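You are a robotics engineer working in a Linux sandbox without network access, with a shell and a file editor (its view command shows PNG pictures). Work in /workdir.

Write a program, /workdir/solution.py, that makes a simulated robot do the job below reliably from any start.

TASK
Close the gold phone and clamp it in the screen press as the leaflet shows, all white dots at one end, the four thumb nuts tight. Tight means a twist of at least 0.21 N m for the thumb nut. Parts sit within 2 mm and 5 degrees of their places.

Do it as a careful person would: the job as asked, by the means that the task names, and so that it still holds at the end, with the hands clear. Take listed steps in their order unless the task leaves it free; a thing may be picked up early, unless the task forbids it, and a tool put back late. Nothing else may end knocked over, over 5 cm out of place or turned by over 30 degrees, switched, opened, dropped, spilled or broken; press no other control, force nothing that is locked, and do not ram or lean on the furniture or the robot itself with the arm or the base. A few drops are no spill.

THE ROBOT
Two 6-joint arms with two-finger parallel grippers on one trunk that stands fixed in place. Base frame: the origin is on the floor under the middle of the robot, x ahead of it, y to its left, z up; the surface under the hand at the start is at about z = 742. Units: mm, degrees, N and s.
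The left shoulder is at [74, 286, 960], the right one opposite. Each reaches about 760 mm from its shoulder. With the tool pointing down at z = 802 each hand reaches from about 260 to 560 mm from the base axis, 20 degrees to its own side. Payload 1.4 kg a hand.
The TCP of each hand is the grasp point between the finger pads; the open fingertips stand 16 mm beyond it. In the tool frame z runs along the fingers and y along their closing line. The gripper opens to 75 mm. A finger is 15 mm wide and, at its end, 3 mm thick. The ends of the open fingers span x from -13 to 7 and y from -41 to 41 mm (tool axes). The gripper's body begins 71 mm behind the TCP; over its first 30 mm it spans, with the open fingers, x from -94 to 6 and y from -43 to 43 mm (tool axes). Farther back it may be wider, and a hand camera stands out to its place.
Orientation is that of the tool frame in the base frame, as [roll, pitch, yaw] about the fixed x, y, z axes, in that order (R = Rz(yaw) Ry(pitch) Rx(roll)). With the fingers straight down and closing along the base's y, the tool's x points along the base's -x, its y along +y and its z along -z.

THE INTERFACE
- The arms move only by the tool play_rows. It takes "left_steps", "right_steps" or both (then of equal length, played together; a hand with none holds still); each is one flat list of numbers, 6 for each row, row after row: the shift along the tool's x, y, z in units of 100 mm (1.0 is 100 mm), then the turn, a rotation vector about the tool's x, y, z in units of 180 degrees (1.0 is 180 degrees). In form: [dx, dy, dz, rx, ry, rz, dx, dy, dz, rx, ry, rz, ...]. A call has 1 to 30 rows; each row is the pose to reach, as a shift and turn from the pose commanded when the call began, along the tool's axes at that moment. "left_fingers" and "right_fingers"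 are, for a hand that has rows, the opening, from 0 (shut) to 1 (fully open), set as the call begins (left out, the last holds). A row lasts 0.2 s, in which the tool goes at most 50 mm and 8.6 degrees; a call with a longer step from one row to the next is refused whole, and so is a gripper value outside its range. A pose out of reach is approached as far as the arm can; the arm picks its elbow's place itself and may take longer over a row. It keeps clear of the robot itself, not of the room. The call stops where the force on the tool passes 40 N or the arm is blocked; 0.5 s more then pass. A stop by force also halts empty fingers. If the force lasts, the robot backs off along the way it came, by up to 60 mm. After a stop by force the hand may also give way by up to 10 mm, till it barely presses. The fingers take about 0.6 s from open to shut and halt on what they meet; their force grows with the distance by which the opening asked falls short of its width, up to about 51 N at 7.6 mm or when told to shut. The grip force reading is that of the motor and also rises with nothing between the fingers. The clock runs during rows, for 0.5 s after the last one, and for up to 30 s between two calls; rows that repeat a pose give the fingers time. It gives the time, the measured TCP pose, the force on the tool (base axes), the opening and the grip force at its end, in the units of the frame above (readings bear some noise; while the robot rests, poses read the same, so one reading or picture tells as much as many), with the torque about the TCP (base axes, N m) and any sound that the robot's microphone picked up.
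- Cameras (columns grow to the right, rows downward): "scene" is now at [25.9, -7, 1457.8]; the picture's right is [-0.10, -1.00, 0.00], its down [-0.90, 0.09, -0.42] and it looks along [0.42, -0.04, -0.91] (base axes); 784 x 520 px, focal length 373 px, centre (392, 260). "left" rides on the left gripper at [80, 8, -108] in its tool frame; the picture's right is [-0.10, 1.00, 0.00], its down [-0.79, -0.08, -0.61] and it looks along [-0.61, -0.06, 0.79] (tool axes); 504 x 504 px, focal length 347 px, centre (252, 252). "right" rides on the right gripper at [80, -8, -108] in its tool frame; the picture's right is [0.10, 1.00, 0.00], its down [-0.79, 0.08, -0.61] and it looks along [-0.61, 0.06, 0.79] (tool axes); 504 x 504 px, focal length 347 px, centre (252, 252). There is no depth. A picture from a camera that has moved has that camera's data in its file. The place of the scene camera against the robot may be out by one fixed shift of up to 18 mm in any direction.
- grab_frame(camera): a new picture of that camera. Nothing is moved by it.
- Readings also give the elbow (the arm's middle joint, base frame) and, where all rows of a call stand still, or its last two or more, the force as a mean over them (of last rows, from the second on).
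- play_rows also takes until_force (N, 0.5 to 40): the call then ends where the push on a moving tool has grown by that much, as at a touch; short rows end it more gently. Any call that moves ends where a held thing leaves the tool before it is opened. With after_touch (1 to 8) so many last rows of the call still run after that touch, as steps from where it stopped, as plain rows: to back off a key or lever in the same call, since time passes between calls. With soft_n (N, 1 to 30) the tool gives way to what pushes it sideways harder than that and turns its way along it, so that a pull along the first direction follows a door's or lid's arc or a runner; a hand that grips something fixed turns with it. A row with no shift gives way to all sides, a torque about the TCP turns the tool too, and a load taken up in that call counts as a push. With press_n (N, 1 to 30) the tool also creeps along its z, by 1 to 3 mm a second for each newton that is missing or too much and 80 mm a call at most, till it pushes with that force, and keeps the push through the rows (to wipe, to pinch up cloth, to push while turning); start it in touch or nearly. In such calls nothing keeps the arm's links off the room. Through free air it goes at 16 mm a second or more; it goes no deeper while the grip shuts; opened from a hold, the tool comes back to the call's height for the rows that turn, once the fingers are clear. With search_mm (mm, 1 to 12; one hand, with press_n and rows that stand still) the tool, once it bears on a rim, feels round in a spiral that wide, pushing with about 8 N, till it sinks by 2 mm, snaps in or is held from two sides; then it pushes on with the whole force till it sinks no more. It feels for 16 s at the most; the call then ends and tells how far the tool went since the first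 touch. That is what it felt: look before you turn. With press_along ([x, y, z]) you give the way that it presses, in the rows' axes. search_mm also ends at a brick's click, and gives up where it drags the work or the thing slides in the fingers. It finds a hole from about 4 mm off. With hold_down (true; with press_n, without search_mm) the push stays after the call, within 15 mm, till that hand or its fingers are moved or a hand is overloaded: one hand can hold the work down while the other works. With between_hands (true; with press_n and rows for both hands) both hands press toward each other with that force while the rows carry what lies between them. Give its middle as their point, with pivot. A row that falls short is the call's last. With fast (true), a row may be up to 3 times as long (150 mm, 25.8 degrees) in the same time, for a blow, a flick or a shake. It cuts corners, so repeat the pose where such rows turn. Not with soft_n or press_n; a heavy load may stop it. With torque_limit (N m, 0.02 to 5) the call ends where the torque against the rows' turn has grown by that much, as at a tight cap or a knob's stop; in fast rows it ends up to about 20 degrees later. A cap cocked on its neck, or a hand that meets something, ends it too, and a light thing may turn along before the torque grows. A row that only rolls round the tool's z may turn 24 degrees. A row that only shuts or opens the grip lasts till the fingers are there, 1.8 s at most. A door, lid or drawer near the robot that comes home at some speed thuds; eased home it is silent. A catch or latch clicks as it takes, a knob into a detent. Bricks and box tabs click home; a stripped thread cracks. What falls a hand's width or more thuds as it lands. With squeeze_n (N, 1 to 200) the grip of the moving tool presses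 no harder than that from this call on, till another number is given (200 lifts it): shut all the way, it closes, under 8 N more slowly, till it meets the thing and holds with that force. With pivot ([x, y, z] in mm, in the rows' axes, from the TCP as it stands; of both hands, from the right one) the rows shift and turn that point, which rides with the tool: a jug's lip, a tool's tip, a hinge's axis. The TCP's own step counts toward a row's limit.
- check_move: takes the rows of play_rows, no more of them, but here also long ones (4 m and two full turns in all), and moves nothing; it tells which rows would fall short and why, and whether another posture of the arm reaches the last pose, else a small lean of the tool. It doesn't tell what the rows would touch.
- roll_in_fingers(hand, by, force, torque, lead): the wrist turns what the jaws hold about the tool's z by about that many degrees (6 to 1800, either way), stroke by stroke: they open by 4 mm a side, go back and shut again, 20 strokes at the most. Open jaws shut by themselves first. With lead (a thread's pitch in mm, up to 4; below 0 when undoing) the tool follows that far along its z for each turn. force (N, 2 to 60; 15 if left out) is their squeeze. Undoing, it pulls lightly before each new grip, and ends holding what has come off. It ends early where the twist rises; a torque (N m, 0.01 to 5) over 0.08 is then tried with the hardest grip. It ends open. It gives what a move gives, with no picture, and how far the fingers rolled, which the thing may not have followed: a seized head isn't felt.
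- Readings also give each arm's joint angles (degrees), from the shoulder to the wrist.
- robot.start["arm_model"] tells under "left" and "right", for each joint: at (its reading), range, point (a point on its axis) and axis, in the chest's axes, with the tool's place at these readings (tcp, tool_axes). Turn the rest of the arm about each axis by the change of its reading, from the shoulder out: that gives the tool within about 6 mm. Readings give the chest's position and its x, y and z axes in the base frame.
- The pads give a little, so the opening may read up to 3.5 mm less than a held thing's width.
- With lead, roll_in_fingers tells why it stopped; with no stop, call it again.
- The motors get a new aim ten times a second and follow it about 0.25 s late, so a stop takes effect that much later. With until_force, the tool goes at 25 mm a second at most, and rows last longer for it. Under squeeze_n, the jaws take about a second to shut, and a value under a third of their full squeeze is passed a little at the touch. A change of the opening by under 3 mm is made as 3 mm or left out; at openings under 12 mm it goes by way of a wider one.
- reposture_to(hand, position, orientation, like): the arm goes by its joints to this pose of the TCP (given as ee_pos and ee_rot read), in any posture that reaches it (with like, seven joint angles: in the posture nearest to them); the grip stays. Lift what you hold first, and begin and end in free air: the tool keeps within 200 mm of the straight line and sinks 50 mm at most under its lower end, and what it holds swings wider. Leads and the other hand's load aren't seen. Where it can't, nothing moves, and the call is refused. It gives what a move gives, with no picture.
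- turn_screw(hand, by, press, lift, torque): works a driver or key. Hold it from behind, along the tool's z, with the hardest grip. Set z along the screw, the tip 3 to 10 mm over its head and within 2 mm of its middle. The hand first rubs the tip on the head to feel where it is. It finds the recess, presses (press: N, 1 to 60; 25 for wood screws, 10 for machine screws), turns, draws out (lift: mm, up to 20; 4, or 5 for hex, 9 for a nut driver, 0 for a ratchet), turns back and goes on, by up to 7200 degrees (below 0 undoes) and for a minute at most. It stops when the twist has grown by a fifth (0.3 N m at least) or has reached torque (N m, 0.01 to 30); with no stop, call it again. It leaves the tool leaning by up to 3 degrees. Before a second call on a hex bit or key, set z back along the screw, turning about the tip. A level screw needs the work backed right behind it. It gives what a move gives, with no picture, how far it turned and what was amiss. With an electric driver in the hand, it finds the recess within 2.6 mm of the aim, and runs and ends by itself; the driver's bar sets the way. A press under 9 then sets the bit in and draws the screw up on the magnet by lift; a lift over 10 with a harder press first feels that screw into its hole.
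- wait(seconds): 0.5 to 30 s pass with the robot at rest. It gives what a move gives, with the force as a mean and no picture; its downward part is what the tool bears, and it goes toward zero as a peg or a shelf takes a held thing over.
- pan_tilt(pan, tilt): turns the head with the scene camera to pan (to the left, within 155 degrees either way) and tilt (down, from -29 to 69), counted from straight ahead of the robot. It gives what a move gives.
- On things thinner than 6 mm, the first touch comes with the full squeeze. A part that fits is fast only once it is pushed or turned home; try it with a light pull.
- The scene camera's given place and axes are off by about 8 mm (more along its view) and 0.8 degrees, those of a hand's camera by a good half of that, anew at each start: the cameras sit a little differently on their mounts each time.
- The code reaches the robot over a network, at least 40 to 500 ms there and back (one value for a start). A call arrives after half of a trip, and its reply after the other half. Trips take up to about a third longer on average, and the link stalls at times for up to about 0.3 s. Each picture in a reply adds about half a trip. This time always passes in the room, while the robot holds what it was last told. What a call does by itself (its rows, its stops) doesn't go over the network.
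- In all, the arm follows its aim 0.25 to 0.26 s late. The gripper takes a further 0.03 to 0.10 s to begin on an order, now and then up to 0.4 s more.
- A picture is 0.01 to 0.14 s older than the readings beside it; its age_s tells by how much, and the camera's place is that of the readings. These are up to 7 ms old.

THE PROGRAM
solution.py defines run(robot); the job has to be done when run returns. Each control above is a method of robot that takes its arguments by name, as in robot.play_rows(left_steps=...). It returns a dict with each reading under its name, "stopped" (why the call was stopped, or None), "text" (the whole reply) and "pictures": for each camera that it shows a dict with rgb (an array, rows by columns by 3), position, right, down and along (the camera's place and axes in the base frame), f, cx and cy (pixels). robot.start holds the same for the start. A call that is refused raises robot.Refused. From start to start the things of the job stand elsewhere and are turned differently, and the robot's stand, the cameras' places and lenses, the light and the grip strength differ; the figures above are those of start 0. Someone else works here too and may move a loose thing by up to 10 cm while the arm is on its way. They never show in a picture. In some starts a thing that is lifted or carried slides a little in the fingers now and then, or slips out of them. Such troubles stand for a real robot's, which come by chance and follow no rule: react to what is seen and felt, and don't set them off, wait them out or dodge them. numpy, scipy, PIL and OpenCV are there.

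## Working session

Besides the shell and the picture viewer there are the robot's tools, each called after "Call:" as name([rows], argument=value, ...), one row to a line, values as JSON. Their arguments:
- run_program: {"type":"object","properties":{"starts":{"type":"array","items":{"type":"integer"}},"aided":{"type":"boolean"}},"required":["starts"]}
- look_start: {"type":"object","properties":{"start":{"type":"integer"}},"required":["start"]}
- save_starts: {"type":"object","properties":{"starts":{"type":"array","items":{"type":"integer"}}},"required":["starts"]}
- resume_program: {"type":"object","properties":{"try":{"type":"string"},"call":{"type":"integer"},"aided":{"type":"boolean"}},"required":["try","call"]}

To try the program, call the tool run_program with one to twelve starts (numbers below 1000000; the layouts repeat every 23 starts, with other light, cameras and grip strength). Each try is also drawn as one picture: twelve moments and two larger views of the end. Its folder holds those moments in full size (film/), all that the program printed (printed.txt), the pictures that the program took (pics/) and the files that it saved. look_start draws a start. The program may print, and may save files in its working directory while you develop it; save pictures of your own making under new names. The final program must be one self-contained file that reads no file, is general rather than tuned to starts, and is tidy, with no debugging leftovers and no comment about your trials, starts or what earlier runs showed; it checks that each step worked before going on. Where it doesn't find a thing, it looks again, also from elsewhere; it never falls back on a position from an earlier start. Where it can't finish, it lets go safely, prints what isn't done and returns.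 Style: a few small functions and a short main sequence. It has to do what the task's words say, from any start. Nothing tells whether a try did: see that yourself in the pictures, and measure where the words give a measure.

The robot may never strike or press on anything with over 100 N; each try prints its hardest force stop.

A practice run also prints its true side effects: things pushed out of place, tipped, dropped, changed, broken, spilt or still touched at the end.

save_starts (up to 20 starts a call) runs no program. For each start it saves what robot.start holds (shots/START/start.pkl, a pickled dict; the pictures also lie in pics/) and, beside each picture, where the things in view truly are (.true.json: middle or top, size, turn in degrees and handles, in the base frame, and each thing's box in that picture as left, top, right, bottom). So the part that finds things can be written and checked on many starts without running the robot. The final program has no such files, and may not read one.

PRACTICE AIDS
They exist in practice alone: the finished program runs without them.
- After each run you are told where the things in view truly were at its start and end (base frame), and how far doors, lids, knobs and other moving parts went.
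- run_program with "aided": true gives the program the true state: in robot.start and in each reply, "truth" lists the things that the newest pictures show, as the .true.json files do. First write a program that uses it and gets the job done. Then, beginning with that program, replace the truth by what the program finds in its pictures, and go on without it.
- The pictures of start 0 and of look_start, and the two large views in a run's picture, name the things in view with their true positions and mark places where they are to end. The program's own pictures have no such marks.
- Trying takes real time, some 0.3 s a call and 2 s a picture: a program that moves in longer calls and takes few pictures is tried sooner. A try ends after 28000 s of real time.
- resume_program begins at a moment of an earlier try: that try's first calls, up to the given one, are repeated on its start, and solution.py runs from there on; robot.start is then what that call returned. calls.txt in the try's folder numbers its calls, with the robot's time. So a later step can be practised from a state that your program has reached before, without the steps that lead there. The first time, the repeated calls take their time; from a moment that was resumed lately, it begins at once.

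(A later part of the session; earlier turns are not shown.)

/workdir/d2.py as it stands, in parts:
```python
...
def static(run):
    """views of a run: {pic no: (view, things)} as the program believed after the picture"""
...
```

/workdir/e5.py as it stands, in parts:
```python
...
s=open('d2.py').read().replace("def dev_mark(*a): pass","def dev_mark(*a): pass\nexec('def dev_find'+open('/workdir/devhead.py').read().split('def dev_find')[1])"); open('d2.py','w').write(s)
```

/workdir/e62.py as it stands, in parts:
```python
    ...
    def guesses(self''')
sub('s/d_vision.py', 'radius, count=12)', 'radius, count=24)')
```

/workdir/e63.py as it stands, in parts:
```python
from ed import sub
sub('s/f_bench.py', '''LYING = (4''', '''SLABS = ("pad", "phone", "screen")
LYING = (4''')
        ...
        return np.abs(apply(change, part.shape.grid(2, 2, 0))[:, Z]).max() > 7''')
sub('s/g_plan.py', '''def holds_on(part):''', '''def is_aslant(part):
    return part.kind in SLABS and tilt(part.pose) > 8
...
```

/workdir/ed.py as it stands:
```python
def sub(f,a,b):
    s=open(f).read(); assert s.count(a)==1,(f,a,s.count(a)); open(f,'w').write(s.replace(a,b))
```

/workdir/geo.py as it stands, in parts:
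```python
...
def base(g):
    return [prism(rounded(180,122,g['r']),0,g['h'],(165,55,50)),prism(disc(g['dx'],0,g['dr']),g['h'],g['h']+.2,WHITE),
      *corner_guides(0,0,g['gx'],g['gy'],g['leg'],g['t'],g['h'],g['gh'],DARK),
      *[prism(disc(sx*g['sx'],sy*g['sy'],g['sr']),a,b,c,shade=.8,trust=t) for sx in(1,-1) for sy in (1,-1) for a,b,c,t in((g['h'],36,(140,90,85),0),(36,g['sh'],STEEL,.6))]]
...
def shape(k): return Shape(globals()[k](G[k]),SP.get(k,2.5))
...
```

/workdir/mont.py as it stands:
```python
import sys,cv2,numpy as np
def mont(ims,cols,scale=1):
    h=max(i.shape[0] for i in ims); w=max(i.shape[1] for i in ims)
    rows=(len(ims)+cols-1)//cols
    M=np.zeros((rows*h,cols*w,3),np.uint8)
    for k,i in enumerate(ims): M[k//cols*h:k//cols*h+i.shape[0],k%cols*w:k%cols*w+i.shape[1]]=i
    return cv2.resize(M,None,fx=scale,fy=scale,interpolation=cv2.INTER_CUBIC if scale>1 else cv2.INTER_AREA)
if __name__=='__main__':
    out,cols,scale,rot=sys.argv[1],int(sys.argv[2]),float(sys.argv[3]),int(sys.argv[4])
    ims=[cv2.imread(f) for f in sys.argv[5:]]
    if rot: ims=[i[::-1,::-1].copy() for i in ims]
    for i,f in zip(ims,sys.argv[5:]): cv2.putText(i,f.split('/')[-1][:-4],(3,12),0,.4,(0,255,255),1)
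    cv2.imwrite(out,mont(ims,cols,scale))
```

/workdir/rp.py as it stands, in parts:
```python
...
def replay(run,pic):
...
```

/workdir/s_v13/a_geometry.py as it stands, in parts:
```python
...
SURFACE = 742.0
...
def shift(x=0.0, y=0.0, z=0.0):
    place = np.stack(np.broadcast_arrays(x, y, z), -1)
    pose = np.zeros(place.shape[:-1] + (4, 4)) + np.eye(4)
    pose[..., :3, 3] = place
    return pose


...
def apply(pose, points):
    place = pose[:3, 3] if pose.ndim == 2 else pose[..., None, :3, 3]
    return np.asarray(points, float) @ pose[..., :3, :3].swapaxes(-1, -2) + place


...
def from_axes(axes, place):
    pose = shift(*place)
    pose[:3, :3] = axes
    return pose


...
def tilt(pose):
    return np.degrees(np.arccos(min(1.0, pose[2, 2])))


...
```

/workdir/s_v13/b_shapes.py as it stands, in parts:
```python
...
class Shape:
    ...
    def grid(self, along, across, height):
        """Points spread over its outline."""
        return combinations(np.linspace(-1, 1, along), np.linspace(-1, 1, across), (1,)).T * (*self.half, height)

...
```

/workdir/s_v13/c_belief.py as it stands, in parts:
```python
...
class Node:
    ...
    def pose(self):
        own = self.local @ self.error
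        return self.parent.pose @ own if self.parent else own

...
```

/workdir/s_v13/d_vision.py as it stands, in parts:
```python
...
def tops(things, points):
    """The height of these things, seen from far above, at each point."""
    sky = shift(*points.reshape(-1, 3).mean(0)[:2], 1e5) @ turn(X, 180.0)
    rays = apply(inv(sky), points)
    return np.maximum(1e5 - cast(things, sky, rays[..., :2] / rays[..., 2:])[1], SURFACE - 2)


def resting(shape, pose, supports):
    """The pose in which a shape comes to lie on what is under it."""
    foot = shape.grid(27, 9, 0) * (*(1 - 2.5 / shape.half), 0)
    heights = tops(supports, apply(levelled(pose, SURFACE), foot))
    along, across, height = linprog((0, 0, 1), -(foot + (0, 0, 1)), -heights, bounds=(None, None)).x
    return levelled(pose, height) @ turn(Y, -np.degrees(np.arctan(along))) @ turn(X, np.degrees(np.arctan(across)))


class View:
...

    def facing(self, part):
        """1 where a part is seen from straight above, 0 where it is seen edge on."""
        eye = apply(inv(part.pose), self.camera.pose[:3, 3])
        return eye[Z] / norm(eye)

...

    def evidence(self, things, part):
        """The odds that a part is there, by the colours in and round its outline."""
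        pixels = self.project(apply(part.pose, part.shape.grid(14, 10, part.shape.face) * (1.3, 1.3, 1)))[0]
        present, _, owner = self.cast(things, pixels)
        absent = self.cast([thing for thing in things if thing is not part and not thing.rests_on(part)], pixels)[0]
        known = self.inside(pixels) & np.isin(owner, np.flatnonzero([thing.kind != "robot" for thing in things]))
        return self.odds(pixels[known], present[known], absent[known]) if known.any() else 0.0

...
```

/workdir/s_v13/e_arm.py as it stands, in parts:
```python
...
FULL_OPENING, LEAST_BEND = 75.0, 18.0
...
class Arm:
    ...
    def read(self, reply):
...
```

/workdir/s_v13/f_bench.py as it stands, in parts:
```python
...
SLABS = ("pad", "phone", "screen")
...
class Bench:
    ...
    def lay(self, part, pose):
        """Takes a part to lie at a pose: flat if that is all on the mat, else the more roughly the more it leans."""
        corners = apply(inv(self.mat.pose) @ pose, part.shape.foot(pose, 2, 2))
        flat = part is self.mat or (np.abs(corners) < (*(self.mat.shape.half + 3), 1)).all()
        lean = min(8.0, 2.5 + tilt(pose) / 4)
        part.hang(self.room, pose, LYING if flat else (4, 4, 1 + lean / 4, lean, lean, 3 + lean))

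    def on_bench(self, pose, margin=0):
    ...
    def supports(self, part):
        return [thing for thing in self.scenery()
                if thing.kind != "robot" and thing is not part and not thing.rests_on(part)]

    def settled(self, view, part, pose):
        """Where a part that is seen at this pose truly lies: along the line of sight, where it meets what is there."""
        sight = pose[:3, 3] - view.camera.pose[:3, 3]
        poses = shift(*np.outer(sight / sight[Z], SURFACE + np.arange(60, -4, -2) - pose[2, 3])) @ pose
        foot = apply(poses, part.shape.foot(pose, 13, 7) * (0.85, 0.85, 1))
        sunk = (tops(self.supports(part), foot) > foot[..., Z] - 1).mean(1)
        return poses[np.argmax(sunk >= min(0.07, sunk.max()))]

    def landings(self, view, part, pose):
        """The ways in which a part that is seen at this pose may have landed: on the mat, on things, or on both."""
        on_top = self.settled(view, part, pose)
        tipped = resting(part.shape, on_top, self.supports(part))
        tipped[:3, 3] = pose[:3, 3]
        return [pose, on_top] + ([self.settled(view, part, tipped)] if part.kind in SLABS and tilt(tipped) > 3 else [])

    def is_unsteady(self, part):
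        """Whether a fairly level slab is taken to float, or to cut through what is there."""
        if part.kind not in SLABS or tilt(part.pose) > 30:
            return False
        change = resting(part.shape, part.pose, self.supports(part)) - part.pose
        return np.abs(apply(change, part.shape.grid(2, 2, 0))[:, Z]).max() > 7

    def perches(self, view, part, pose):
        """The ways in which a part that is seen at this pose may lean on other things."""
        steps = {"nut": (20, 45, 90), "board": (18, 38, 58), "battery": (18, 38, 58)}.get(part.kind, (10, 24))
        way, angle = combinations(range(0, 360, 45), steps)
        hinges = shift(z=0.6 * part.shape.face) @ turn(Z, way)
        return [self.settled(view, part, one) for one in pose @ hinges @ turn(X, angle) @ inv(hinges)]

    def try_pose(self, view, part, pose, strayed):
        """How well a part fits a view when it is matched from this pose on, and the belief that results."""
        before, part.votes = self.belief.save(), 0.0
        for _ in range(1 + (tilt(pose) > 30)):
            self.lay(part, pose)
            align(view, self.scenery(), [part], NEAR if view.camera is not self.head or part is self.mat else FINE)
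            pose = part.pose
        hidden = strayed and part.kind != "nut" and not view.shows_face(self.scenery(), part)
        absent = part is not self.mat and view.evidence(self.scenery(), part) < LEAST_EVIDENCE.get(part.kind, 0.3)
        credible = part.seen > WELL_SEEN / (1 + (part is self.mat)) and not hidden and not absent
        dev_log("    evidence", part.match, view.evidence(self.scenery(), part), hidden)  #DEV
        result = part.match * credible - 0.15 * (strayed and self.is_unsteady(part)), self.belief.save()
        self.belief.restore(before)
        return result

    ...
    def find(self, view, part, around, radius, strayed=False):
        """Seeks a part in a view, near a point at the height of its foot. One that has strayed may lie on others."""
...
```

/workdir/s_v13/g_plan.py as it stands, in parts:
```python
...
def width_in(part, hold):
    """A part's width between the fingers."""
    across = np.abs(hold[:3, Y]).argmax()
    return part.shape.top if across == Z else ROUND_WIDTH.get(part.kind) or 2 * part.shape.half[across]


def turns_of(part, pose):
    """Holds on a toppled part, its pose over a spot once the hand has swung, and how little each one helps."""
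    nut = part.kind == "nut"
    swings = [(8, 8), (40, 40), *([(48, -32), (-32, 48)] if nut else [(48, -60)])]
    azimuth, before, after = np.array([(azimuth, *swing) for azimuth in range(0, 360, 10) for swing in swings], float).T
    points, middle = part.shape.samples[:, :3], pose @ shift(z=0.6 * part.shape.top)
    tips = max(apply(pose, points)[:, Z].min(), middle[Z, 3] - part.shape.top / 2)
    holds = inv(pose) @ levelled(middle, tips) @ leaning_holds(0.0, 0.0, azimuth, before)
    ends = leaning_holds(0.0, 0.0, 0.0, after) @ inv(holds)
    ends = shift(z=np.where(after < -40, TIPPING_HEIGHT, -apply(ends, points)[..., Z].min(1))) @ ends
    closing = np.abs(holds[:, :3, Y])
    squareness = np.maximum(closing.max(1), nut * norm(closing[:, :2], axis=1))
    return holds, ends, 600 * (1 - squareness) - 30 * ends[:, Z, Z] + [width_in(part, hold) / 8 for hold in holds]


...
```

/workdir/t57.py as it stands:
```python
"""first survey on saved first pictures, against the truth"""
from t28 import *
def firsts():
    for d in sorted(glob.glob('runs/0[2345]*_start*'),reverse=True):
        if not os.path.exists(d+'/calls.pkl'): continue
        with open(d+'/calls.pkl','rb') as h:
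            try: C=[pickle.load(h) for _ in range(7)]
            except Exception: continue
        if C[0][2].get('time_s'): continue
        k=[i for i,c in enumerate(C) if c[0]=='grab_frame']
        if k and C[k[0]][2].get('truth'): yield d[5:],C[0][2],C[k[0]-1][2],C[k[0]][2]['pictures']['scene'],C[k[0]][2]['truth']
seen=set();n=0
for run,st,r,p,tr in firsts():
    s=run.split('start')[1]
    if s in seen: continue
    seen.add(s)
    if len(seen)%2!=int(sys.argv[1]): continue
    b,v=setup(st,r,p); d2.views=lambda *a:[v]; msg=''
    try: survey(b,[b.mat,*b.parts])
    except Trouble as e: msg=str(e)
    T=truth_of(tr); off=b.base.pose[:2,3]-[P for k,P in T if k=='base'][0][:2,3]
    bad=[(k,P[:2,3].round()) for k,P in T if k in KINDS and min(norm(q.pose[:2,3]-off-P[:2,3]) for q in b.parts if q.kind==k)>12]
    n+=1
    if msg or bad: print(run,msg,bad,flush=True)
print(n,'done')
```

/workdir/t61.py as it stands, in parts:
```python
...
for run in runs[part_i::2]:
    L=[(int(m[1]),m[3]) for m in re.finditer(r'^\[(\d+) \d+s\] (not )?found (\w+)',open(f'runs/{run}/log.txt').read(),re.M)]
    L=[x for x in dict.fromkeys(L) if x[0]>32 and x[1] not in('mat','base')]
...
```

```bash
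cd /workdir && cat > e64.py <<'EOF'
from ed import sub
src=open('s/f_bench.py').read()
a=src.index('    def settled(self'); b=src.index('    def perches(self')
src=src[:a]+'''    def settled(self, view, part, pose):
        """Where a part that is seen at this pose truly lies: along the line of sight, where it meets what is there."""
        poses = view.slid(pose, SURFACE + np.arange(60, -4, -2))
        foot = apply(poses, part.shape.foot(pose, 13, 7) * (0.85, 0.85, 1))
        sunk = (tops(self.supports(part), foot) > foot[..., Z] - 1).mean(1)
        return poses[np.argmax(sunk >= min(0.07, sunk.max()))]

    def landings(self, view, part, pose):
        """The ways in which a part that is seen at this pose may have landed: on the mat, on things, or on both."""
        poses = [pose, self.settled(view, part, pose)]
        for _ in range(2 * (part.kind in SLABS)):
            tipped = resting(part.shape, poses[-1], self.supports(part))
            tipped = shift(*pose[:3, 3] - tipped[:3, 3]) @ tipped, tipped[Z, 3]
            poses.append(view.slid(*tipped))
        return poses

    def unsteadiness(self, part):
        """From 0 to 1: how far a fairly level slab is taken to float, or to cut through what is there."""
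        if part.kind not in SLABS or tilt(part.pose) > 30:
            return 0.0
        change = resting(part.shape, part.pose, self.supports(part)) - part.pose
        return np.interp(np.abs(apply(change, part.shape.grid(2, 2, 0))[:, Z]).max(), (3, 9), (0, 1))

'''+src[b:]
open('s/f_bench.py','w').write(src)
sub('s/f_bench.py','''            tipped = shift(*pose[:3, 3] - tipped[:3, 3]) @ tipped, tipped[Z, 3]
            poses.append(view.slid(*tipped))
''','''            poses.append(view.slid(from_axes(tipped[:3, :3], pose[:3, 3]), tipped[Z, 3]))
''')
sub('s/f_bench.py','0.15 * (strayed and self.is_unsteady(part))','0.15 * (strayed and self.unsteadiness(part))')
sub('s/d_vision.py','''    def facing(self''','''    def slid(self, pose, height):
        """A pose moved along the line of sight to a height."""
        sight = pose[:3, 3] - self.camera.pose[:3, 3]
        return shift(*np.multiply.outer(sight / sight[Z], height - pose[Z, 3])) @ pose

    def facing(self''')
sub('s/f_bench.py','''        flat = part is self.mat or (np.abs(corners) < (*(self.mat.shape.half + 3), 1)).all()
''','''        flat = part is self.mat or (np.abs(corners) < (*(self.mat.shape.half + 3), 1)).all()
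        if flat and part.kind in SLABS:
            flat = resting(part.shape, pose, self.supports(part))[Z, 3] < SURFACE + 3
''')
sub('s/g_plan.py','''    return holds, ends, 600 * (1 - squareness) - 30 * ends[:, Z, Z] + [width_in(part, hold) / 8 for hold in holds]''',
'''    width = np.array([width_in(part, hold) for hold in holds])
    return holds, ends, 600 * (1 - squareness) - 30 * ends[:, Z, Z] + np.where(width < FULL_OPENING, width / 8, np.inf)''')
EOF
python3 e64.py && grep -n "^def shift" -A8 s/a_geometry.py && cat > t80.py <<'EOF'
from rp import *
import d2
for run,pics in (('066_start101',(66,)),):
  for pic in pics:
    b,v,tr=replay(run,pic); s=b.screen
    for P in b.landings(v,s,s.pose): print(P[:3,3],tilt(P))
    log=d2.dev_log; d2.dev_log=lambda *a: 0 if 'evidence' in a[0] else log(*a)
    b.find(v,s,b.mat.pose[:3,3],370,True)
EOF
python3 t80.py | cut -c1-120; python3 t76.py 2>&1 | cut -c1-200 | grep "found"
```

```text
35:def shift(x=0.0, y=0.0, z=0.0):
36-    place = np.stack(np.broadcast_arrays(x, y, z), -1)
37-    pose = np.zeros(place.shape[:-1] + (4, 4)) + np.eye(4)
38-    pose[..., :3, 3] = place
39-    return pose
40-
41-
42-def turn(axis, degrees):
43-    angle, i, j = np.radians(degrees), (axis + 1) % 3, (axis + 2) % 3
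[715.8  -34.78 742.01] 0.0015625478285671108
[713.94 -34.63 744.  ] 0.0015625478285671108
[709.28 -34.24 749.  ] 0.0
[710.25 -34.32 747.96] 5.39264781481489
  find screen [715.51 -35.06 742.05] 49.96 0.69 0.68 35.17 0.75719005
  find screen [715.52 -35.06 742.05] 49.96 0.69 0.68 35.17 0.75719005
  find screen [709.24 -34.29 749.07] 49.87 0.79 0.71 35.47 0.75719005
  find screen [708.64 -36.23 747.91] 47.32 4.52 0.78 35.57 0.75719005
  find screen [707.88 -37.53 747.64] -133.35 5.78 0.54 36.32 0.67796075
  find screen [707.58 -37.4  748.02] -133.56 5.92 0.54 36.26 0.67796075
  find screen [710.91 -34.91 746.1 ] 49.09 3.48 0.68 34.68 0.65719
  find screen [705.23 -34.38 752.2 ] 48.70 4.36 0.65 34.35 0.65719
  find screen [708.13 -36.55 747.94] 46.77 5.30 0.78 37.45 0.65719
  find screen [698.49 -36.45 757.64] 45.05 7.65 0.64 36.50 0.65719
  find screen [704.36 -36.63 751.9 ] 46.11 6.33 0.75 37.55 0.65719
  find screen [692.74 -36.43 763.86] 44.51 8.55 0.62 37.49 0.65719
  find screen [706.96 -36.49 749.78] 46.74 5.85 0.78 36.80 0.65719
  find screen [699.29 -36.69 757.42] 45.40 7.86 0.65 37.96 0.65719
  find screen [712.39 -35.27 746.12] 49.07 4.06 0.67 35.58 0.65719
  find screen [709.92 -36.12 754.36] 46.94 21.34 0.60 43.35 0.65719
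  find screen [709.43 -33.63 750.46] 51.02 2.72 0.60 38.74 0.65719
  find screen [701.85 -38.01 758.9 ] 57.51 25.09 0.56 30.47 0.65719
  find screen [707.07 -32.95 752.46] 51.68 2.32 0.62 39.59 0.65719
  find screen [708.28 -33.16 750.44] 51.01 3.30 0.66 35.97 0.65719
  find screen [700.5  -32.52 758.63] 50.36 4.20 0.63 39.87 0.65719
found screen [708.64 -36.23 747.91] 47.32 4.52 0.78 1.54 25
found screen [445.94  70.49 762.63] 33.26 16.13 0.96 1.36 5
found screen [446.12  70.15 762.45] 33.06 16.25 0.94 1.35 5
found screen [445.99  70.52 762.54] 33.25 16.23 0.96 1.38 5
```

```bash
cd /workdir && cat > t81.py <<'EOF'
"""t81.py run...: replays the head searches for strayed parts"""
from rp import *
import d2,re
d2.dev_log=d2.dev_find=d2.dev_view=lambda *a:0
for run in sys.argv[1:]:
    g=static(run); first={}
    for pic in g.keys: first.setdefault(g.raw[pic][0]['call'],pic)
    del g; last=None
    for l in open(f'runs/{run}/log.txt'):
        m=re.match(r'\[(\d+) \d+s\] (not )?found (pad|phone|screen) \[(.*?)\] (\S+) (\S+)',l)
        if not m or int(m[1])<20 or int(m[1]) not in first: continue
        old=np.array(m[4].split(),float)
        if last is not None and norm(old-last)<8: continue
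        b,v,tr=replay(run,first[int(m[1])])
        if v.camera is not b.head: continue
        last=old; P=min([p for p in b.parts if p.kind==m[3]],key=lambda p:norm(p.pose[:3,3]-old)+1e3*(p.parent is not b.room))
        B=[t for t in tr if 'base' in t['name']][0]; off=np.r_[b.base.pose[:2,3]-B['centre'][:2],0]
        T=min([t for t in tr if m[3] in t['name'] and 'base' not in t['name'] and (m[3]!='phone' or 'open' in t['name']) and norm(np.subtract(t['centre'],B['centre'])[:2])>4],key=lambda t:norm(t['centre']+off-old),default=None)
        if not T: continue
        ok=b.find(v,P,b.mat.pose[:3,3],370,True); c=apply(P.pose,(0,0,P.shape.top/2))
        print(run[-3:],m[1],m[3],'true tilt',T['tilt'],'| old',m[2] or '','%.0f mm tilt %.0f'%(norm(old+(0,0,P.shape.top/2)-T['centre']-off),float(m[6])),'| new','' if ok else 'not','%.0f mm tilt %.0f'%(norm(c-T['centre']-off),tilt(P.pose)),flush=True)
EOF
export OPENBLAS_NUM_THREADS=1; (python3 t81.py 066_start10{0,1,2,3} > a.txt 2>&1 &  python3 t81.py 066_start10{4,5,6,7} > b.txt 2>&1; wait); cat a.txt b.txt | cut -c1-110
```

```text
100 52 pad true tilt 48 | old  3 mm tilt 46 | new  10 mm tilt 49
100 114 pad true tilt 20 | old  2 mm tilt 19 | new  1 mm tilt 21
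100 139 pad true tilt 0 | old  1 mm tilt 0 | new  1 mm tilt 0
100 190 phone true tilt 14 | old  5 mm tilt 15 | new  4 mm tilt 15
100 386 screen true tilt 0 | old  2 mm tilt 0 | new  2 mm tilt 0
100 407 screen true tilt 12 | old  4 mm tilt 11 | new  1 mm tilt 12
100 513 pad true tilt 44 | old not  19 mm tilt 0 | new not 19 mm tilt 0
101 51 pad true tilt 15 | old  2 mm tilt 16 | new  1 mm tilt 15
101 128 phone true tilt 19 | old not  31 mm tilt 33 | new not 30 mm tilt 33
101 134 phone true tilt 19 | old  3 mm tilt 21 | new not 2 mm tilt 21
101 296 screen true tilt 6 | old  9 mm tilt 0 | new  1 mm tilt 5
101 547 screen true tilt 68 | old  3 mm tilt 68 | new  3 mm tilt 68
102 53 pad true tilt 23 | old  5 mm tilt 23 | new  2 mm tilt 21
102 139 phone true tilt 55 | old  6 mm tilt 56 | new  8 mm tilt 59
102 156 phone true tilt 17 | old  1 mm tilt 18 | new  0 mm tilt 18
102 379 screen true tilt 30 | old  4 mm tilt 30 | new  19 mm tilt 33
102 460 pad true tilt 35 | old  3 mm tilt 24 | new  3 mm tilt 24
103 51 pad true tilt 18 | old  2 mm tilt 17 | new  0 mm tilt 17
103 320 screen true tilt 13 | old  2 mm tilt 12 | new  0 mm tilt 11
103 420 pad true tilt 57 | old not  33 mm tilt 28 | new not 32 mm tilt 28
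104 51 pad true tilt 35 | old  3 mm tilt 38 | new  7 mm tilt 40
104 154 phone true tilt 19 | old not  25 mm tilt 16 | new  1 mm tilt 21
104 157 phone true tilt 19 | old  13 mm tilt 33 | new  2 mm tilt 21
104 381 screen true tilt 16 | old  4 mm tilt 11 | new  0 mm tilt 14
105 140 phone true tilt 0 | old  6 mm tilt 1 | new  2 mm tilt 0
105 316 screen true tilt 13 | old  5 mm tilt 14 | new  2 mm tilt 13
105 441 pad true tilt 20 | old  3 mm tilt 20 | new  1 mm tilt 20
106 136 phone true tilt 12 | old  3 mm tilt 13 | new  3 mm tilt 13
106 341 screen true tilt 8 | old  1 mm tilt 7 | new  1 mm tilt 7
106 392 screen true tilt 12 | old  2 mm tilt 9 | new  1 mm tilt 11
106 470 pad true tilt 32 | old  4 mm tilt 31 | new  8 mm tilt 32
107 52 pad true tilt 20 | old  2 mm tilt 18 | new  0 mm tilt 18
107 168 phone true tilt 23 | old  3 mm tilt 39 | new  2 mm tilt 28
107 476 screen true tilt 67 | old  5 mm tilt 62 | new  13 mm tilt 69
107 492 screen true tilt 61 | old  3 mm tilt 26 | new  9 mm tilt 34
107 650 screen true tilt 16 | old  4 mm tilt 11 | new  1 mm tilt 13
107 778 pad true tilt 18 | old  1 mm tilt 19 | new  0 mm tilt 20
```

```bash
cd /workdir && export OPENBLAS_NUM_THREADS=1; (timeout 560 python3 t57.py 0 > a.txt 2>&1 & timeout 560 python3 t57.py 1 > b.txt 2>&1; wait); tail -n 6 a.txt b.txt | cut -c1-150
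```

```text
==> a.txt <==
048_start0 not found: board [('board', array([ 487., -309.]))]
9 done

==> b.txt <==
10 done
```

```bash
cd /workdir && ls && cat faults.txt && diff -r s s_v13 | head -100
```

```text
G.json
a.txt
att.py
b.txt
ba.py
ba0.pkl
bias.py
build.py
d2.py
dev.py
devhead.py
drops.py
e1.py
e10.py
e2.py
e3.py
e4.py
e5.py
e6.py
e61.py
e62.py
e63.py
e64.py
e9.py
ed.py
errdata.py
faults.txt
fin.py
final_v1.py
final_v2.py
final_v3.py
final_v4.py
final_v5.py
fit.py
fl.sh
geo.py
h0.pkl
h1.pkl
h2.pkl
jj.py
lg.sh
limit.txt
mats.pkl
mont.py
nplot.py
nutturns.py
ny.py
o0.txt
o1.txt
o2.txt
p2.py
pics
pv.py
r1.py
r2.py
r3.py
refit.py
resume.txt
rev0.pkl
rev1.pkl
rp.py
runs
s
s_v1
s_v10
s_v11
s_v12
s_v13
s_v2
s_v3
s_v4
s_v5
s_v6
s_v7
s_v8
s_v9
shots
slips.py
solution.py
src
start0
sv.py
t1.py
t10.py
t11.py
t12.py
t13.py
t14.py
t15.py
t16.py
t17.py
t18.py
t19.py
t2.py
t20.py
t21.py
t22.py
t23.py
t24.py
t25.py
t26.py
t27.py
t28.py
t29.py
t3.py
t30.py
t31.py
t32.py
t33.npy
t33.py
t34.py
t35.py
t36.py
t37.py
t38.py
t39.py
t4.py
t40.py
t41.py
t42.py
t43.py
t44.py
t45.py
t46.py
t47.py
t48.py
t49.py
t5.py
t50.py
t51.py
t52.py
t53.py
t54.py
t55.py
t56.py
t57.py
t58.py
t59.py
t6.py
t60.py
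t61.py
t62.py
t63.py
t64.py
t65.py
t66.py
t67.py
t68.py
t69.py
t7.py
t70.py
t71.py
t72.py
t73.py
t74.py
t75.py
t76.py
t77.py
t78.py
t79.py
t8.py
t80.py
t81.py
t9.py
tab.py
tr.py
trk.py
tt.py
tw.sh
x1.py
x10.py
x2.py
x3.py
x4.py
x5.py
x6.py
x7.py
x8.py
x9.py
zoom.py
{100: 'pad phone screen far cut', 101: 'pad phone screen far cut', 102: 'pad phone screen far cut', 103: 'pad phone screen far cut', 104: 'pad phone screen far cut', 105: 'pad phone screen far cut', 106: 'pad phone screen far cut', 107: 'pad phone screen far cut'}
diff -r s/d_vision.py s_v13/d_vision.py
84,88d83
<     def slid(self, pose, height):
<         """A pose moved along the line of sight to a height."""
<         sight = pose[:3, 3] - self.camera.pose[:3, 3]
<         return shift(*np.multiply.outer(sight / sight[Z], height - pose[Z, 3])) @ pose
< 
diff -r s/f_bench.py s_v13/f_bench.py
97,98d96
<         if flat and part.kind in SLABS:
<             flat = resting(part.shape, pose, self.supports(part))[Z, 3] < SURFACE + 3
112c110,111
<         poses = view.slid(pose, SURFACE + np.arange(60, -4, -2))
---
>         sight = pose[:3, 3] - view.camera.pose[:3, 3]
>         poses = shift(*np.outer(sight / sight[Z], SURFACE + np.arange(60, -4, -2) - pose[2, 3])) @ pose
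119,123c118,121
<         poses = [pose, self.settled(view, part, pose)]
<         for _ in range(2 * (part.kind in SLABS)):
<             tipped = resting(part.shape, poses[-1], self.supports(part))
<             poses.append(view.slid(from_axes(tipped[:3, :3], pose[:3, 3]), tipped[Z, 3]))
<         return poses
---
>         on_top = self.settled(view, part, pose)
>         tipped = resting(part.shape, on_top, self.supports(part))
>         tipped[:3, 3] = pose[:3, 3]
>         return [pose, on_top] + ([self.settled(view, part, tipped)] if part.kind in SLABS and tilt(tipped) > 3 else [])
125,126c123,124
<     def unsteadiness(self, part):
<         """From 0 to 1: how far a fairly level slab is taken to float, or to cut through what is there."""
---
>     def is_unsteady(self, part):
>         """Whether a fairly level slab is taken to float, or to cut through what is there."""
128c126
<             return 0.0
---
>             return False
130c128
<         return np.interp(np.abs(apply(change, part.shape.grid(2, 2, 0))[:, Z]).max(), (3, 9), (0, 1))
---
>         return np.abs(apply(change, part.shape.grid(2, 2, 0))[:, Z]).max() > 7
150c148
<         result = part.match * credible - 0.15 * (strayed and self.unsteadiness(part)), self.belief.save()
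---
>         result = part.match * credible - 0.15 * (strayed and self.is_unsteady(part)), self.belief.save()
diff -r s/g_plan.py s_v13/g_plan.py
187,188c187
<     width = np.array([width_in(part, hold) for hold in holds])
<     return holds, ends, 600 * (1 - squareness) - 30 * ends[:, Z, Z] + np.where(width < FULL_OPENING, width / 8, np.inf)
---
>     return holds, ends, 600 * (1 - squareness) - 30 * ends[:, Z, Z] + [width_in(part, hold) / 8 for hold in holds]
```

```bash
cd /workdir && wc -l s/*.py final_v5.py && cat s/c_belief.py
```

```text
   125 s/a_geometry.py
   134 s/b_shapes.py
    66 s/c_belief.py
   316 s/d_vision.py
   177 s/e_arm.py
   204 s/f_bench.py
   332 s/g_plan.py
   100 s/h_skills.py
   291 s/i_parts.py
   144 s/j_nuts.py
    58 s/z_main.py
  1871 final_v5.py
  3818 total


# ---------------------------------------------------------------- belief

class Node:
    """A frame that hangs on a parent frame; `error` is what the pictures have taught about it."""

    def __init__(self, belief, parent, local, sigma, shape=None, kind="robot"):
        self.belief, self.shape, self.kind = belief, shape, kind
        self.rows = slice(len(belief.cov), len(belief.cov) + 6)
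        belief.nodes.append(self)
        belief.cov = np.pad(belief.cov, (0, 6))
        self.seen = self.match = self.votes = self.wound = 0.0
        self.hang(parent, local, sigma)

    @property
    def pose(self):
        own = self.local @ self.error
        return self.parent.pose @ own if self.parent else own

    def rests_on(self, other):
        return bool(self.parent) and (self.parent is other or self.parent.rests_on(other))

    def hang(self, parent, local, sigma):
        self.parent, self.local, self.error = parent, local, np.eye(4)
        self.forget(1.0, sigma)

    def forget(self, share, sigma):
        """Lets a share of what was learnt fade back to zero, give or take `sigma`."""
        kept = np.sqrt(1 - share)
        self.error = from_twist(kept * to_twist(self.error))
        self.belief.cov[self.rows] *= kept
        self.belief.cov[:, self.rows] *= kept
        self.doubt(np.sqrt(share) * np.array(sigma))

    def doubt(self, sigma):
        self.belief.cov[self.rows, self.rows] += np.diag(np.square(sigma))

    def jacobian(self, frame):
        """How all errors move this node, as a twist in `frame`."""
        result, back, node = np.zeros((6, len(self.belief.cov))), inv(frame), self
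        while node:
            pose = back @ node.pose
            result[:, node.rows] = np.kron(np.eye(2), pose[:3, :3])
            result[:3, node.rows][:, 3:] = np.radians(np.cross(pose[:3, 3], pose[:3, :3].T).T)
            node = node.parent
        return result


class Belief:
    """All frames and the joint covariance of their errors."""

    def __init__(self):
        self.nodes, self.cov = [], np.zeros((0, 0))

    def save(self):
        return self.cov.copy(), [dict(vars(node)) for node in self.nodes]

    def restore(self, saved):
        self.cov = saved[0].copy()
        for node, state in zip(self.nodes, saved[1]):
            vars(node).update(state)

    def nudge(self, change):
        for node in self.nodes:
            node.error = node.error @ from_twist(change[node.rows])
```

```bash
cd /workdir && cat s/f_bench.py && cat t81.py
```

```text
# ---------------------------------------------------------------- the bench as the robot knows it

KINDS = ("base", "plate", "pad", "pad", "screen", "phone", "battery", "nut", "nut", "nut", "nut", "board")
SLABS = ("pad", "phone", "screen")
LYING = (4, 4, 0.1, 0.1, 0.1, 5)
SLANTS = ((Y, 16.0), (X, 35.0), (X, 47.0), (X, 59.0), (X, 71.0))
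EXACT, NOWHERE = np.zeros(6), shift(z=-SURFACE)
LEAST_MERIT = {"mat": 0.85, "nut": 1.15, "battery": 1.05, "board": 0.85, "phone": 0.75}
LEAST_EVIDENCE = {"pad": 1.5, "nut": 1.2, "battery": 0.8, "screen": 0.4}


def attitudes_of(part, strayed, from_head):
    """The ways in which a part may lie flat and those in which it may stand aslant, each with its least likeness."""
    may_flip = strayed and (part.kind in ("board", "battery") or (part.kind == "nut" and not from_head))
    may_prop = strayed and part.kind in SLABS and from_head
    return ([(np.eye(4), 0.12), (part.shape.upturned(), 0.45)][:1 + may_flip],
            [(part.shape.propped(axis, way * angle), 0.2) for way in (1, -1) for axis, angle in SLANTS if may_prop])


class Bench:
    """The robot, the mat and the parts, and the ways to look at them."""

    def __init__(self, robot):
        self.robot, self.belief, self.vain_pushes = robot, Belief(), []
        self.room = Node(self.belief, None, np.eye(4), EXACT, DECK)
        self.arms = [Arm(robot, side, self.room) for side in SHOULDER]
        self.arms[1].other, self.arms[0].other = self.arms
        self.head, self.place = (Node(self.belief, self.room, np.eye(4), EXACT) for _ in range(2))
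        self.mat, self.rails, *self.parts = [Node(self.belief, self.room, NOWHERE, EXACT, SHAPES[kind], kind)
                                             for kind in ("mat", "rails", *KINDS)]
        self.base, self.screen, self.phone = (self.parts[KINDS.index(kind)] for kind in ("base", "screen", "phone"))

    def scenery(self):
        hands = [node for arm in self.arms for node in (arm.tool, *arm.fingers)]
        return [self.mat, self.room, *hands, *[thing for thing in (self.rails, *self.parts) if thing.pose[2, 3] > 0]]

    def picture(self, arm):
        """A view from a hand, taken once the arm has stopped swinging."""
        for _ in range(5):
            picture = self.robot.grab_frame(camera=arm.side)["pictures"][arm.side]
            swing = to_twist(inv(arm.measured @ arm.camera.local) @ camera_pose(picture))
            if norm(swing[:3]) < 2 and norm(swing[3:]) < 0.35:
                break
            dev_log("  swinging", swing)  #DEV
            arm.rest()
        travelled = norm((arm.joints - arm.pictured) * (1, 1, 0.5, 0.5, 0.5, 0.3))
        arm.tool.forget(min(1.0, 0.1 + travelled / 40), SLACK)
        arm.pictured = arm.joints
        return View(picture, arm.camera)

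    def overview(self, pan, down):
        self.robot.pan_tilt(pan=pan, tilt=down)
        self.robot.wait(seconds=0.5)
        picture = self.robot.grab_frame(camera="scene")["pictures"]["scene"]
        self.head.hang(self.room, camera_pose(picture), (12, 12, 15, 0.6, 0.6, 0.6))
        return View(picture, self.head)

    def track(self, view, schedule):
        """Fits all that is known to a view, and turns round the parts that show their mark at the other end."""
        things = self.scenery()
        wanted = [thing for thing in things if thing.kind != "robot" or thing.parent is view.camera.parent]
        align(view, things, wanted, schedule)
        for part in self.parts:
            marked = part.kind not in SYMMETRY and part.parent is self.room
            if marked and part.seen > WELL_SEEN and part.match > GOOD_MATCH:
                part.votes += view.vote(things, part)
            if part.votes < -0.6:
                dev_log("REVERSED", part.kind)  #DEV
                part.votes *= -1
                self.lay(part, part.pose @ turn(Z, 180.0))
                align(view, things, [part], NEAR)
        dev_view(self, view)  #DEV

    def look(self, arm, part):
        """Updates the belief from a hand's view; with more doubt if the part at work or the press fits poorly."""
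        view, before = self.picture(arm), self.belief.save()
        self.track(view, NEAR)
        matches = {thing: thing.match for thing in (part, self.base) if thing.seen > WELL_SEEN}
        if min(matches.values(), default=1) < SURE_MATCH:
            first = self.belief.save()
            self.belief.restore(before)
            arm.tool.doubt((3, 3, 3, 0.7, 0.7, 0.7))
            self.base.doubt((3, 3, 0, 0, 0, 3))
            part.doubt((4, 4, 1.5, 3, 3, 6))
            self.track(view, WIDE)
            dev_log("  second look", list(matches.values()), [thing.match for thing in matches])  #DEV
            if sum(thing.match - match for thing, match in matches.items()) < 0.08:
                self.belief.restore(first)
        return view

    def lay(self, part, pose):
        """Takes a part to lie at a pose: flat if that is all on the mat, else the more roughly the more it leans."""
        corners = apply(inv(self.mat.pose) @ pose, part.shape.foot(pose, 2, 2))
        flat = part is self.mat or (np.abs(corners) < (*(self.mat.shape.half + 3), 1)).all()
        if flat and part.kind in SLABS:
            flat = resting(part.shape, pose, self.supports(part))[Z, 3] < SURFACE + 3
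        lean = min(8.0, 2.5 + tilt(pose) / 4)
        part.hang(self.room, pose, LYING if flat else (4, 4, 1 + lean / 4, lean, lean, 3 + lean))

    def on_bench(self, pose, margin=0):
        x, y, _ = apply(inv(self.mat.pose), pose[:3, 3])
        return abs(x) < 210 - margin and margin - 320 < y < 290 - margin

    def supports(self, part):
        return [thing for thing in self.scenery()
                if thing.kind != "robot" and thing is not part and not thing.rests_on(part)]

    def settled(self, view, part, pose):
        """Where a part that is seen at this pose truly lies: along the line of sight, where it meets what is there."""
        poses = view.slid(pose, SURFACE + np.arange(60, -4, -2))
        foot = apply(poses, part.shape.foot(pose, 13, 7) * (0.85, 0.85, 1))
        sunk = (tops(self.supports(part), foot) > foot[..., Z] - 1).mean(1)
        return poses[np.argmax(sunk >= min(0.07, sunk.max()))]

    def landings(self, view, part, pose):
        """The ways in which a part that is seen at this pose may have landed: on the mat, on things, or on both."""
        poses = [pose, self.settled(view, part, pose)]
        for _ in range(2 * (part.kind in SLABS)):
            tipped = resting(part.shape, poses[-1], self.supports(part))
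            poses.append(view.slid(from_axes(tipped[:3, :3], pose[:3, 3]), tipped[Z, 3]))
        return poses

    def unsteadiness(self, part):
        """From 0 to 1: how far a fairly level slab is taken to float, or to cut through what is there."""
        if part.kind not in SLABS or tilt(part.pose) > 30:
            return 0.0
        change = resting(part.shape, part.pose, self.supports(part)) - part.pose
        return np.interp(np.abs(apply(change, part.shape.grid(2, 2, 0))[:, Z]).max(), (3, 9), (0, 1))

    def perches(self, view, part, pose):
        """The ways in which a part that is seen at this pose may lean on other things."""
        steps = {"nut": (20, 45, 90), "board": (18, 38, 58), "battery": (18, 38, 58)}.get(part.kind, (10, 24))
        way, angle = combinations(range(0, 360, 45), steps)
        hinges = shift(z=0.6 * part.shape.face) @ turn(Z, way)
        return [self.settled(view, part, one) for one in pose @ hinges @ turn(X, angle) @ inv(hinges)]

    def try_pose(self, view, part, pose, strayed):
        """How well a part fits a view when it is matched from this pose on, and the belief that results."""
        before, part.votes = self.belief.save(), 0.0
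        for _ in range(1 + (tilt(pose) > 30)):
            self.lay(part, pose)
            align(view, self.scenery(), [part], NEAR if view.camera is not self.head or part is self.mat else FINE)
            pose = part.pose
        hidden = strayed and part.kind != "nut" and not view.shows_face(self.scenery(), part)
        absent = part is not self.mat and view.evidence(self.scenery(), part) < LEAST_EVIDENCE.get(part.kind, 0.3)
        credible = part.seen > WELL_SEEN / (1 + (part is self.mat)) and not hidden and not absent
        dev_log("    evidence", part.match, view.evidence(self.scenery(), part), hidden)  #DEV
        result = part.match * credible - 0.15 * (strayed and self.unsteadiness(part)), self.belief.save()
        self.belief.restore(before)
        return result

    def check_side(self, view, nut):
        """Takes a nut to lie the other way up if that fits the view better."""
        match, belief = self.try_pose(view, nut, nut.pose @ nut.shape.upturned(), False)
        if match > max(SURE_MATCH, nut.match, self.try_pose(view, nut, nut.pose, False)[0]):
            dev_log("OTHER SIDE", match, nut.match)  #DEV
            self.belief.restore(belief)

    def is_absent(self, view, part, pose):
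        """Whether the colours in a view rule out that a part lies at about this pose."""
        part.hang(self.room, pose, LYING)
        return view.evidence(self.scenery(), part) < min(0.4, LEAST_EVIDENCE.get(part.kind, 0.2))

    def guesses(self, view, part, around, radius, strayed, attitudes):
        """Likeness and pose of the few spots in a view that look most like a part in one of these attitudes."""
        before, found = self.belief.save(), []
        ground = [thing for thing in self.scenery()
                  if thing is not part and (thing is self.mat or thing.rests_on(part))]
        others = [thing for thing in self.scenery()
                  if thing not in (part, *ground) and (not strayed or thing.kind in ("robot", part.kind))]
        for attitude, least in attitudes:
            part.hang(self.room, shift(*around) @ turn(Z, heading(part.pose)), LYING)
            found += [(likeness, pose) for likeness, pose in likely_poses(view, part, attitude, ground, others, radius)
                      if likeness > least and (self.on_bench(pose) if ground else pose[:2, 0] @ pose[:2, 3] > 0)
                      and not (strayed and self.is_absent(view, part, pose))]
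        self.belief.restore(before)
        found.sort(key=lambda guess: -guess[0])
        return [(likeness, pose) for likeness, pose in found[:3] if likeness > 0.7 * found[0][0]]

    def find(self, view, part, around, radius, strayed=False):
        """Seeks a part in a view, near a point at the height of its foot. One that has strayed may lie on others."""
        def rate(likeness, poses):
            for pose in poses:
                match, belief = self.try_pose(view, part, pose, strayed)
                options.append((match + likeness, belief))
                dev_find(self, part, belief, match, likeness)  #DEV

        least = LEAST_MERIT.get(part.kind, 0.9) + 0.1 * (strayed and part.kind != "nut")
        flat, aslant = attitudes_of(part, strayed, from_head=view.camera is self.head)
        options, guesses = [(least, self.belief.save())], self.guesses(view, part, around, radius, strayed, flat)
        for likeness, pose in guesses:
            rate(likeness, self.landings(view, part, pose) if strayed else [pose])
        for likeness, pose in guesses[:2]:
            if strayed and part is not self.base and max(merit for merit, _ in options) < likeness + 0.85:
                rate(likeness - 0.1, self.perches(view, part, pose))
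        if max(merit for merit, _ in options) == least:
            for likeness, pose in self.guesses(view, part, around, radius, strayed, aslant):
                rate(min(likeness, 0.2), [pose])
        merit, belief = max(options, key=lambda option: option[0])
        self.belief.restore(belief)
        dev_log("found" if merit > least else "not found", part.kind, part.pose[:3, 3], heading(part.pose), tilt(part.pose), part.match, merit, len(options))  #DEV
        return merit > least
"""t81.py run...: replays the head searches for strayed parts"""
from rp import *
import d2,re
d2.dev_log=d2.dev_find=d2.dev_view=lambda *a:0
for run in sys.argv[1:]:
    g=static(run); first={}
    for pic in g.keys: first.setdefault(g.raw[pic][0]['call'],pic)
    del g; last=None
    for l in open(f'runs/{run}/log.txt'):
        m=re.match(r'\[(\d+) \d+s\] (not )?found (pad|phone|screen) \[(.*?)\] (\S+) (\S+)',l)
        if not m or int(m[1])<20 or int(m[1]) not in first: continue
        old=np.array(m[4].split(),float)
        if last is not None and norm(old-last)<8: continue
        b,v,tr=replay(run,first[int(m[1])])
        if v.camera is not b.head: continue
        last=old; P=min([p for p in b.parts if p.kind==m[3]],key=lambda p:norm(p.pose[:3,3]-old)+1e3*(p.parent is not b.room))
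        B=[t for t in tr if 'base' in t['name']][0]; off=np.r_[b.base.pose[:2,3]-B['centre'][:2],0]
        T=min([t for t in tr if m[3] in t['name'] and 'base' not in t['name'] and (m[3]!='phone' or 'open' in t['name']) and norm(np.subtract(t['centre'],B['centre'])[:2])>4],key=lambda t:norm(t['centre']+off-old),default=None)
        if not T: continue
        ok=b.find(v,P,b.mat.pose[:3,3],370,True); c=apply(P.pose,(0,0,P.shape.top/2))
        print(run[-3:],m[1],m[3],'true tilt',T['tilt'],'| old',m[2] or '','%.0f mm tilt %.0f'%(norm(old+(0,0,P.shape.top/2)-T['centre']-off),float(m[6])),'| new','' if ok else 'not','%.0f mm tilt %.0f'%(norm(c-T['centre']-off),tilt(P.pose)),flush=True)
```

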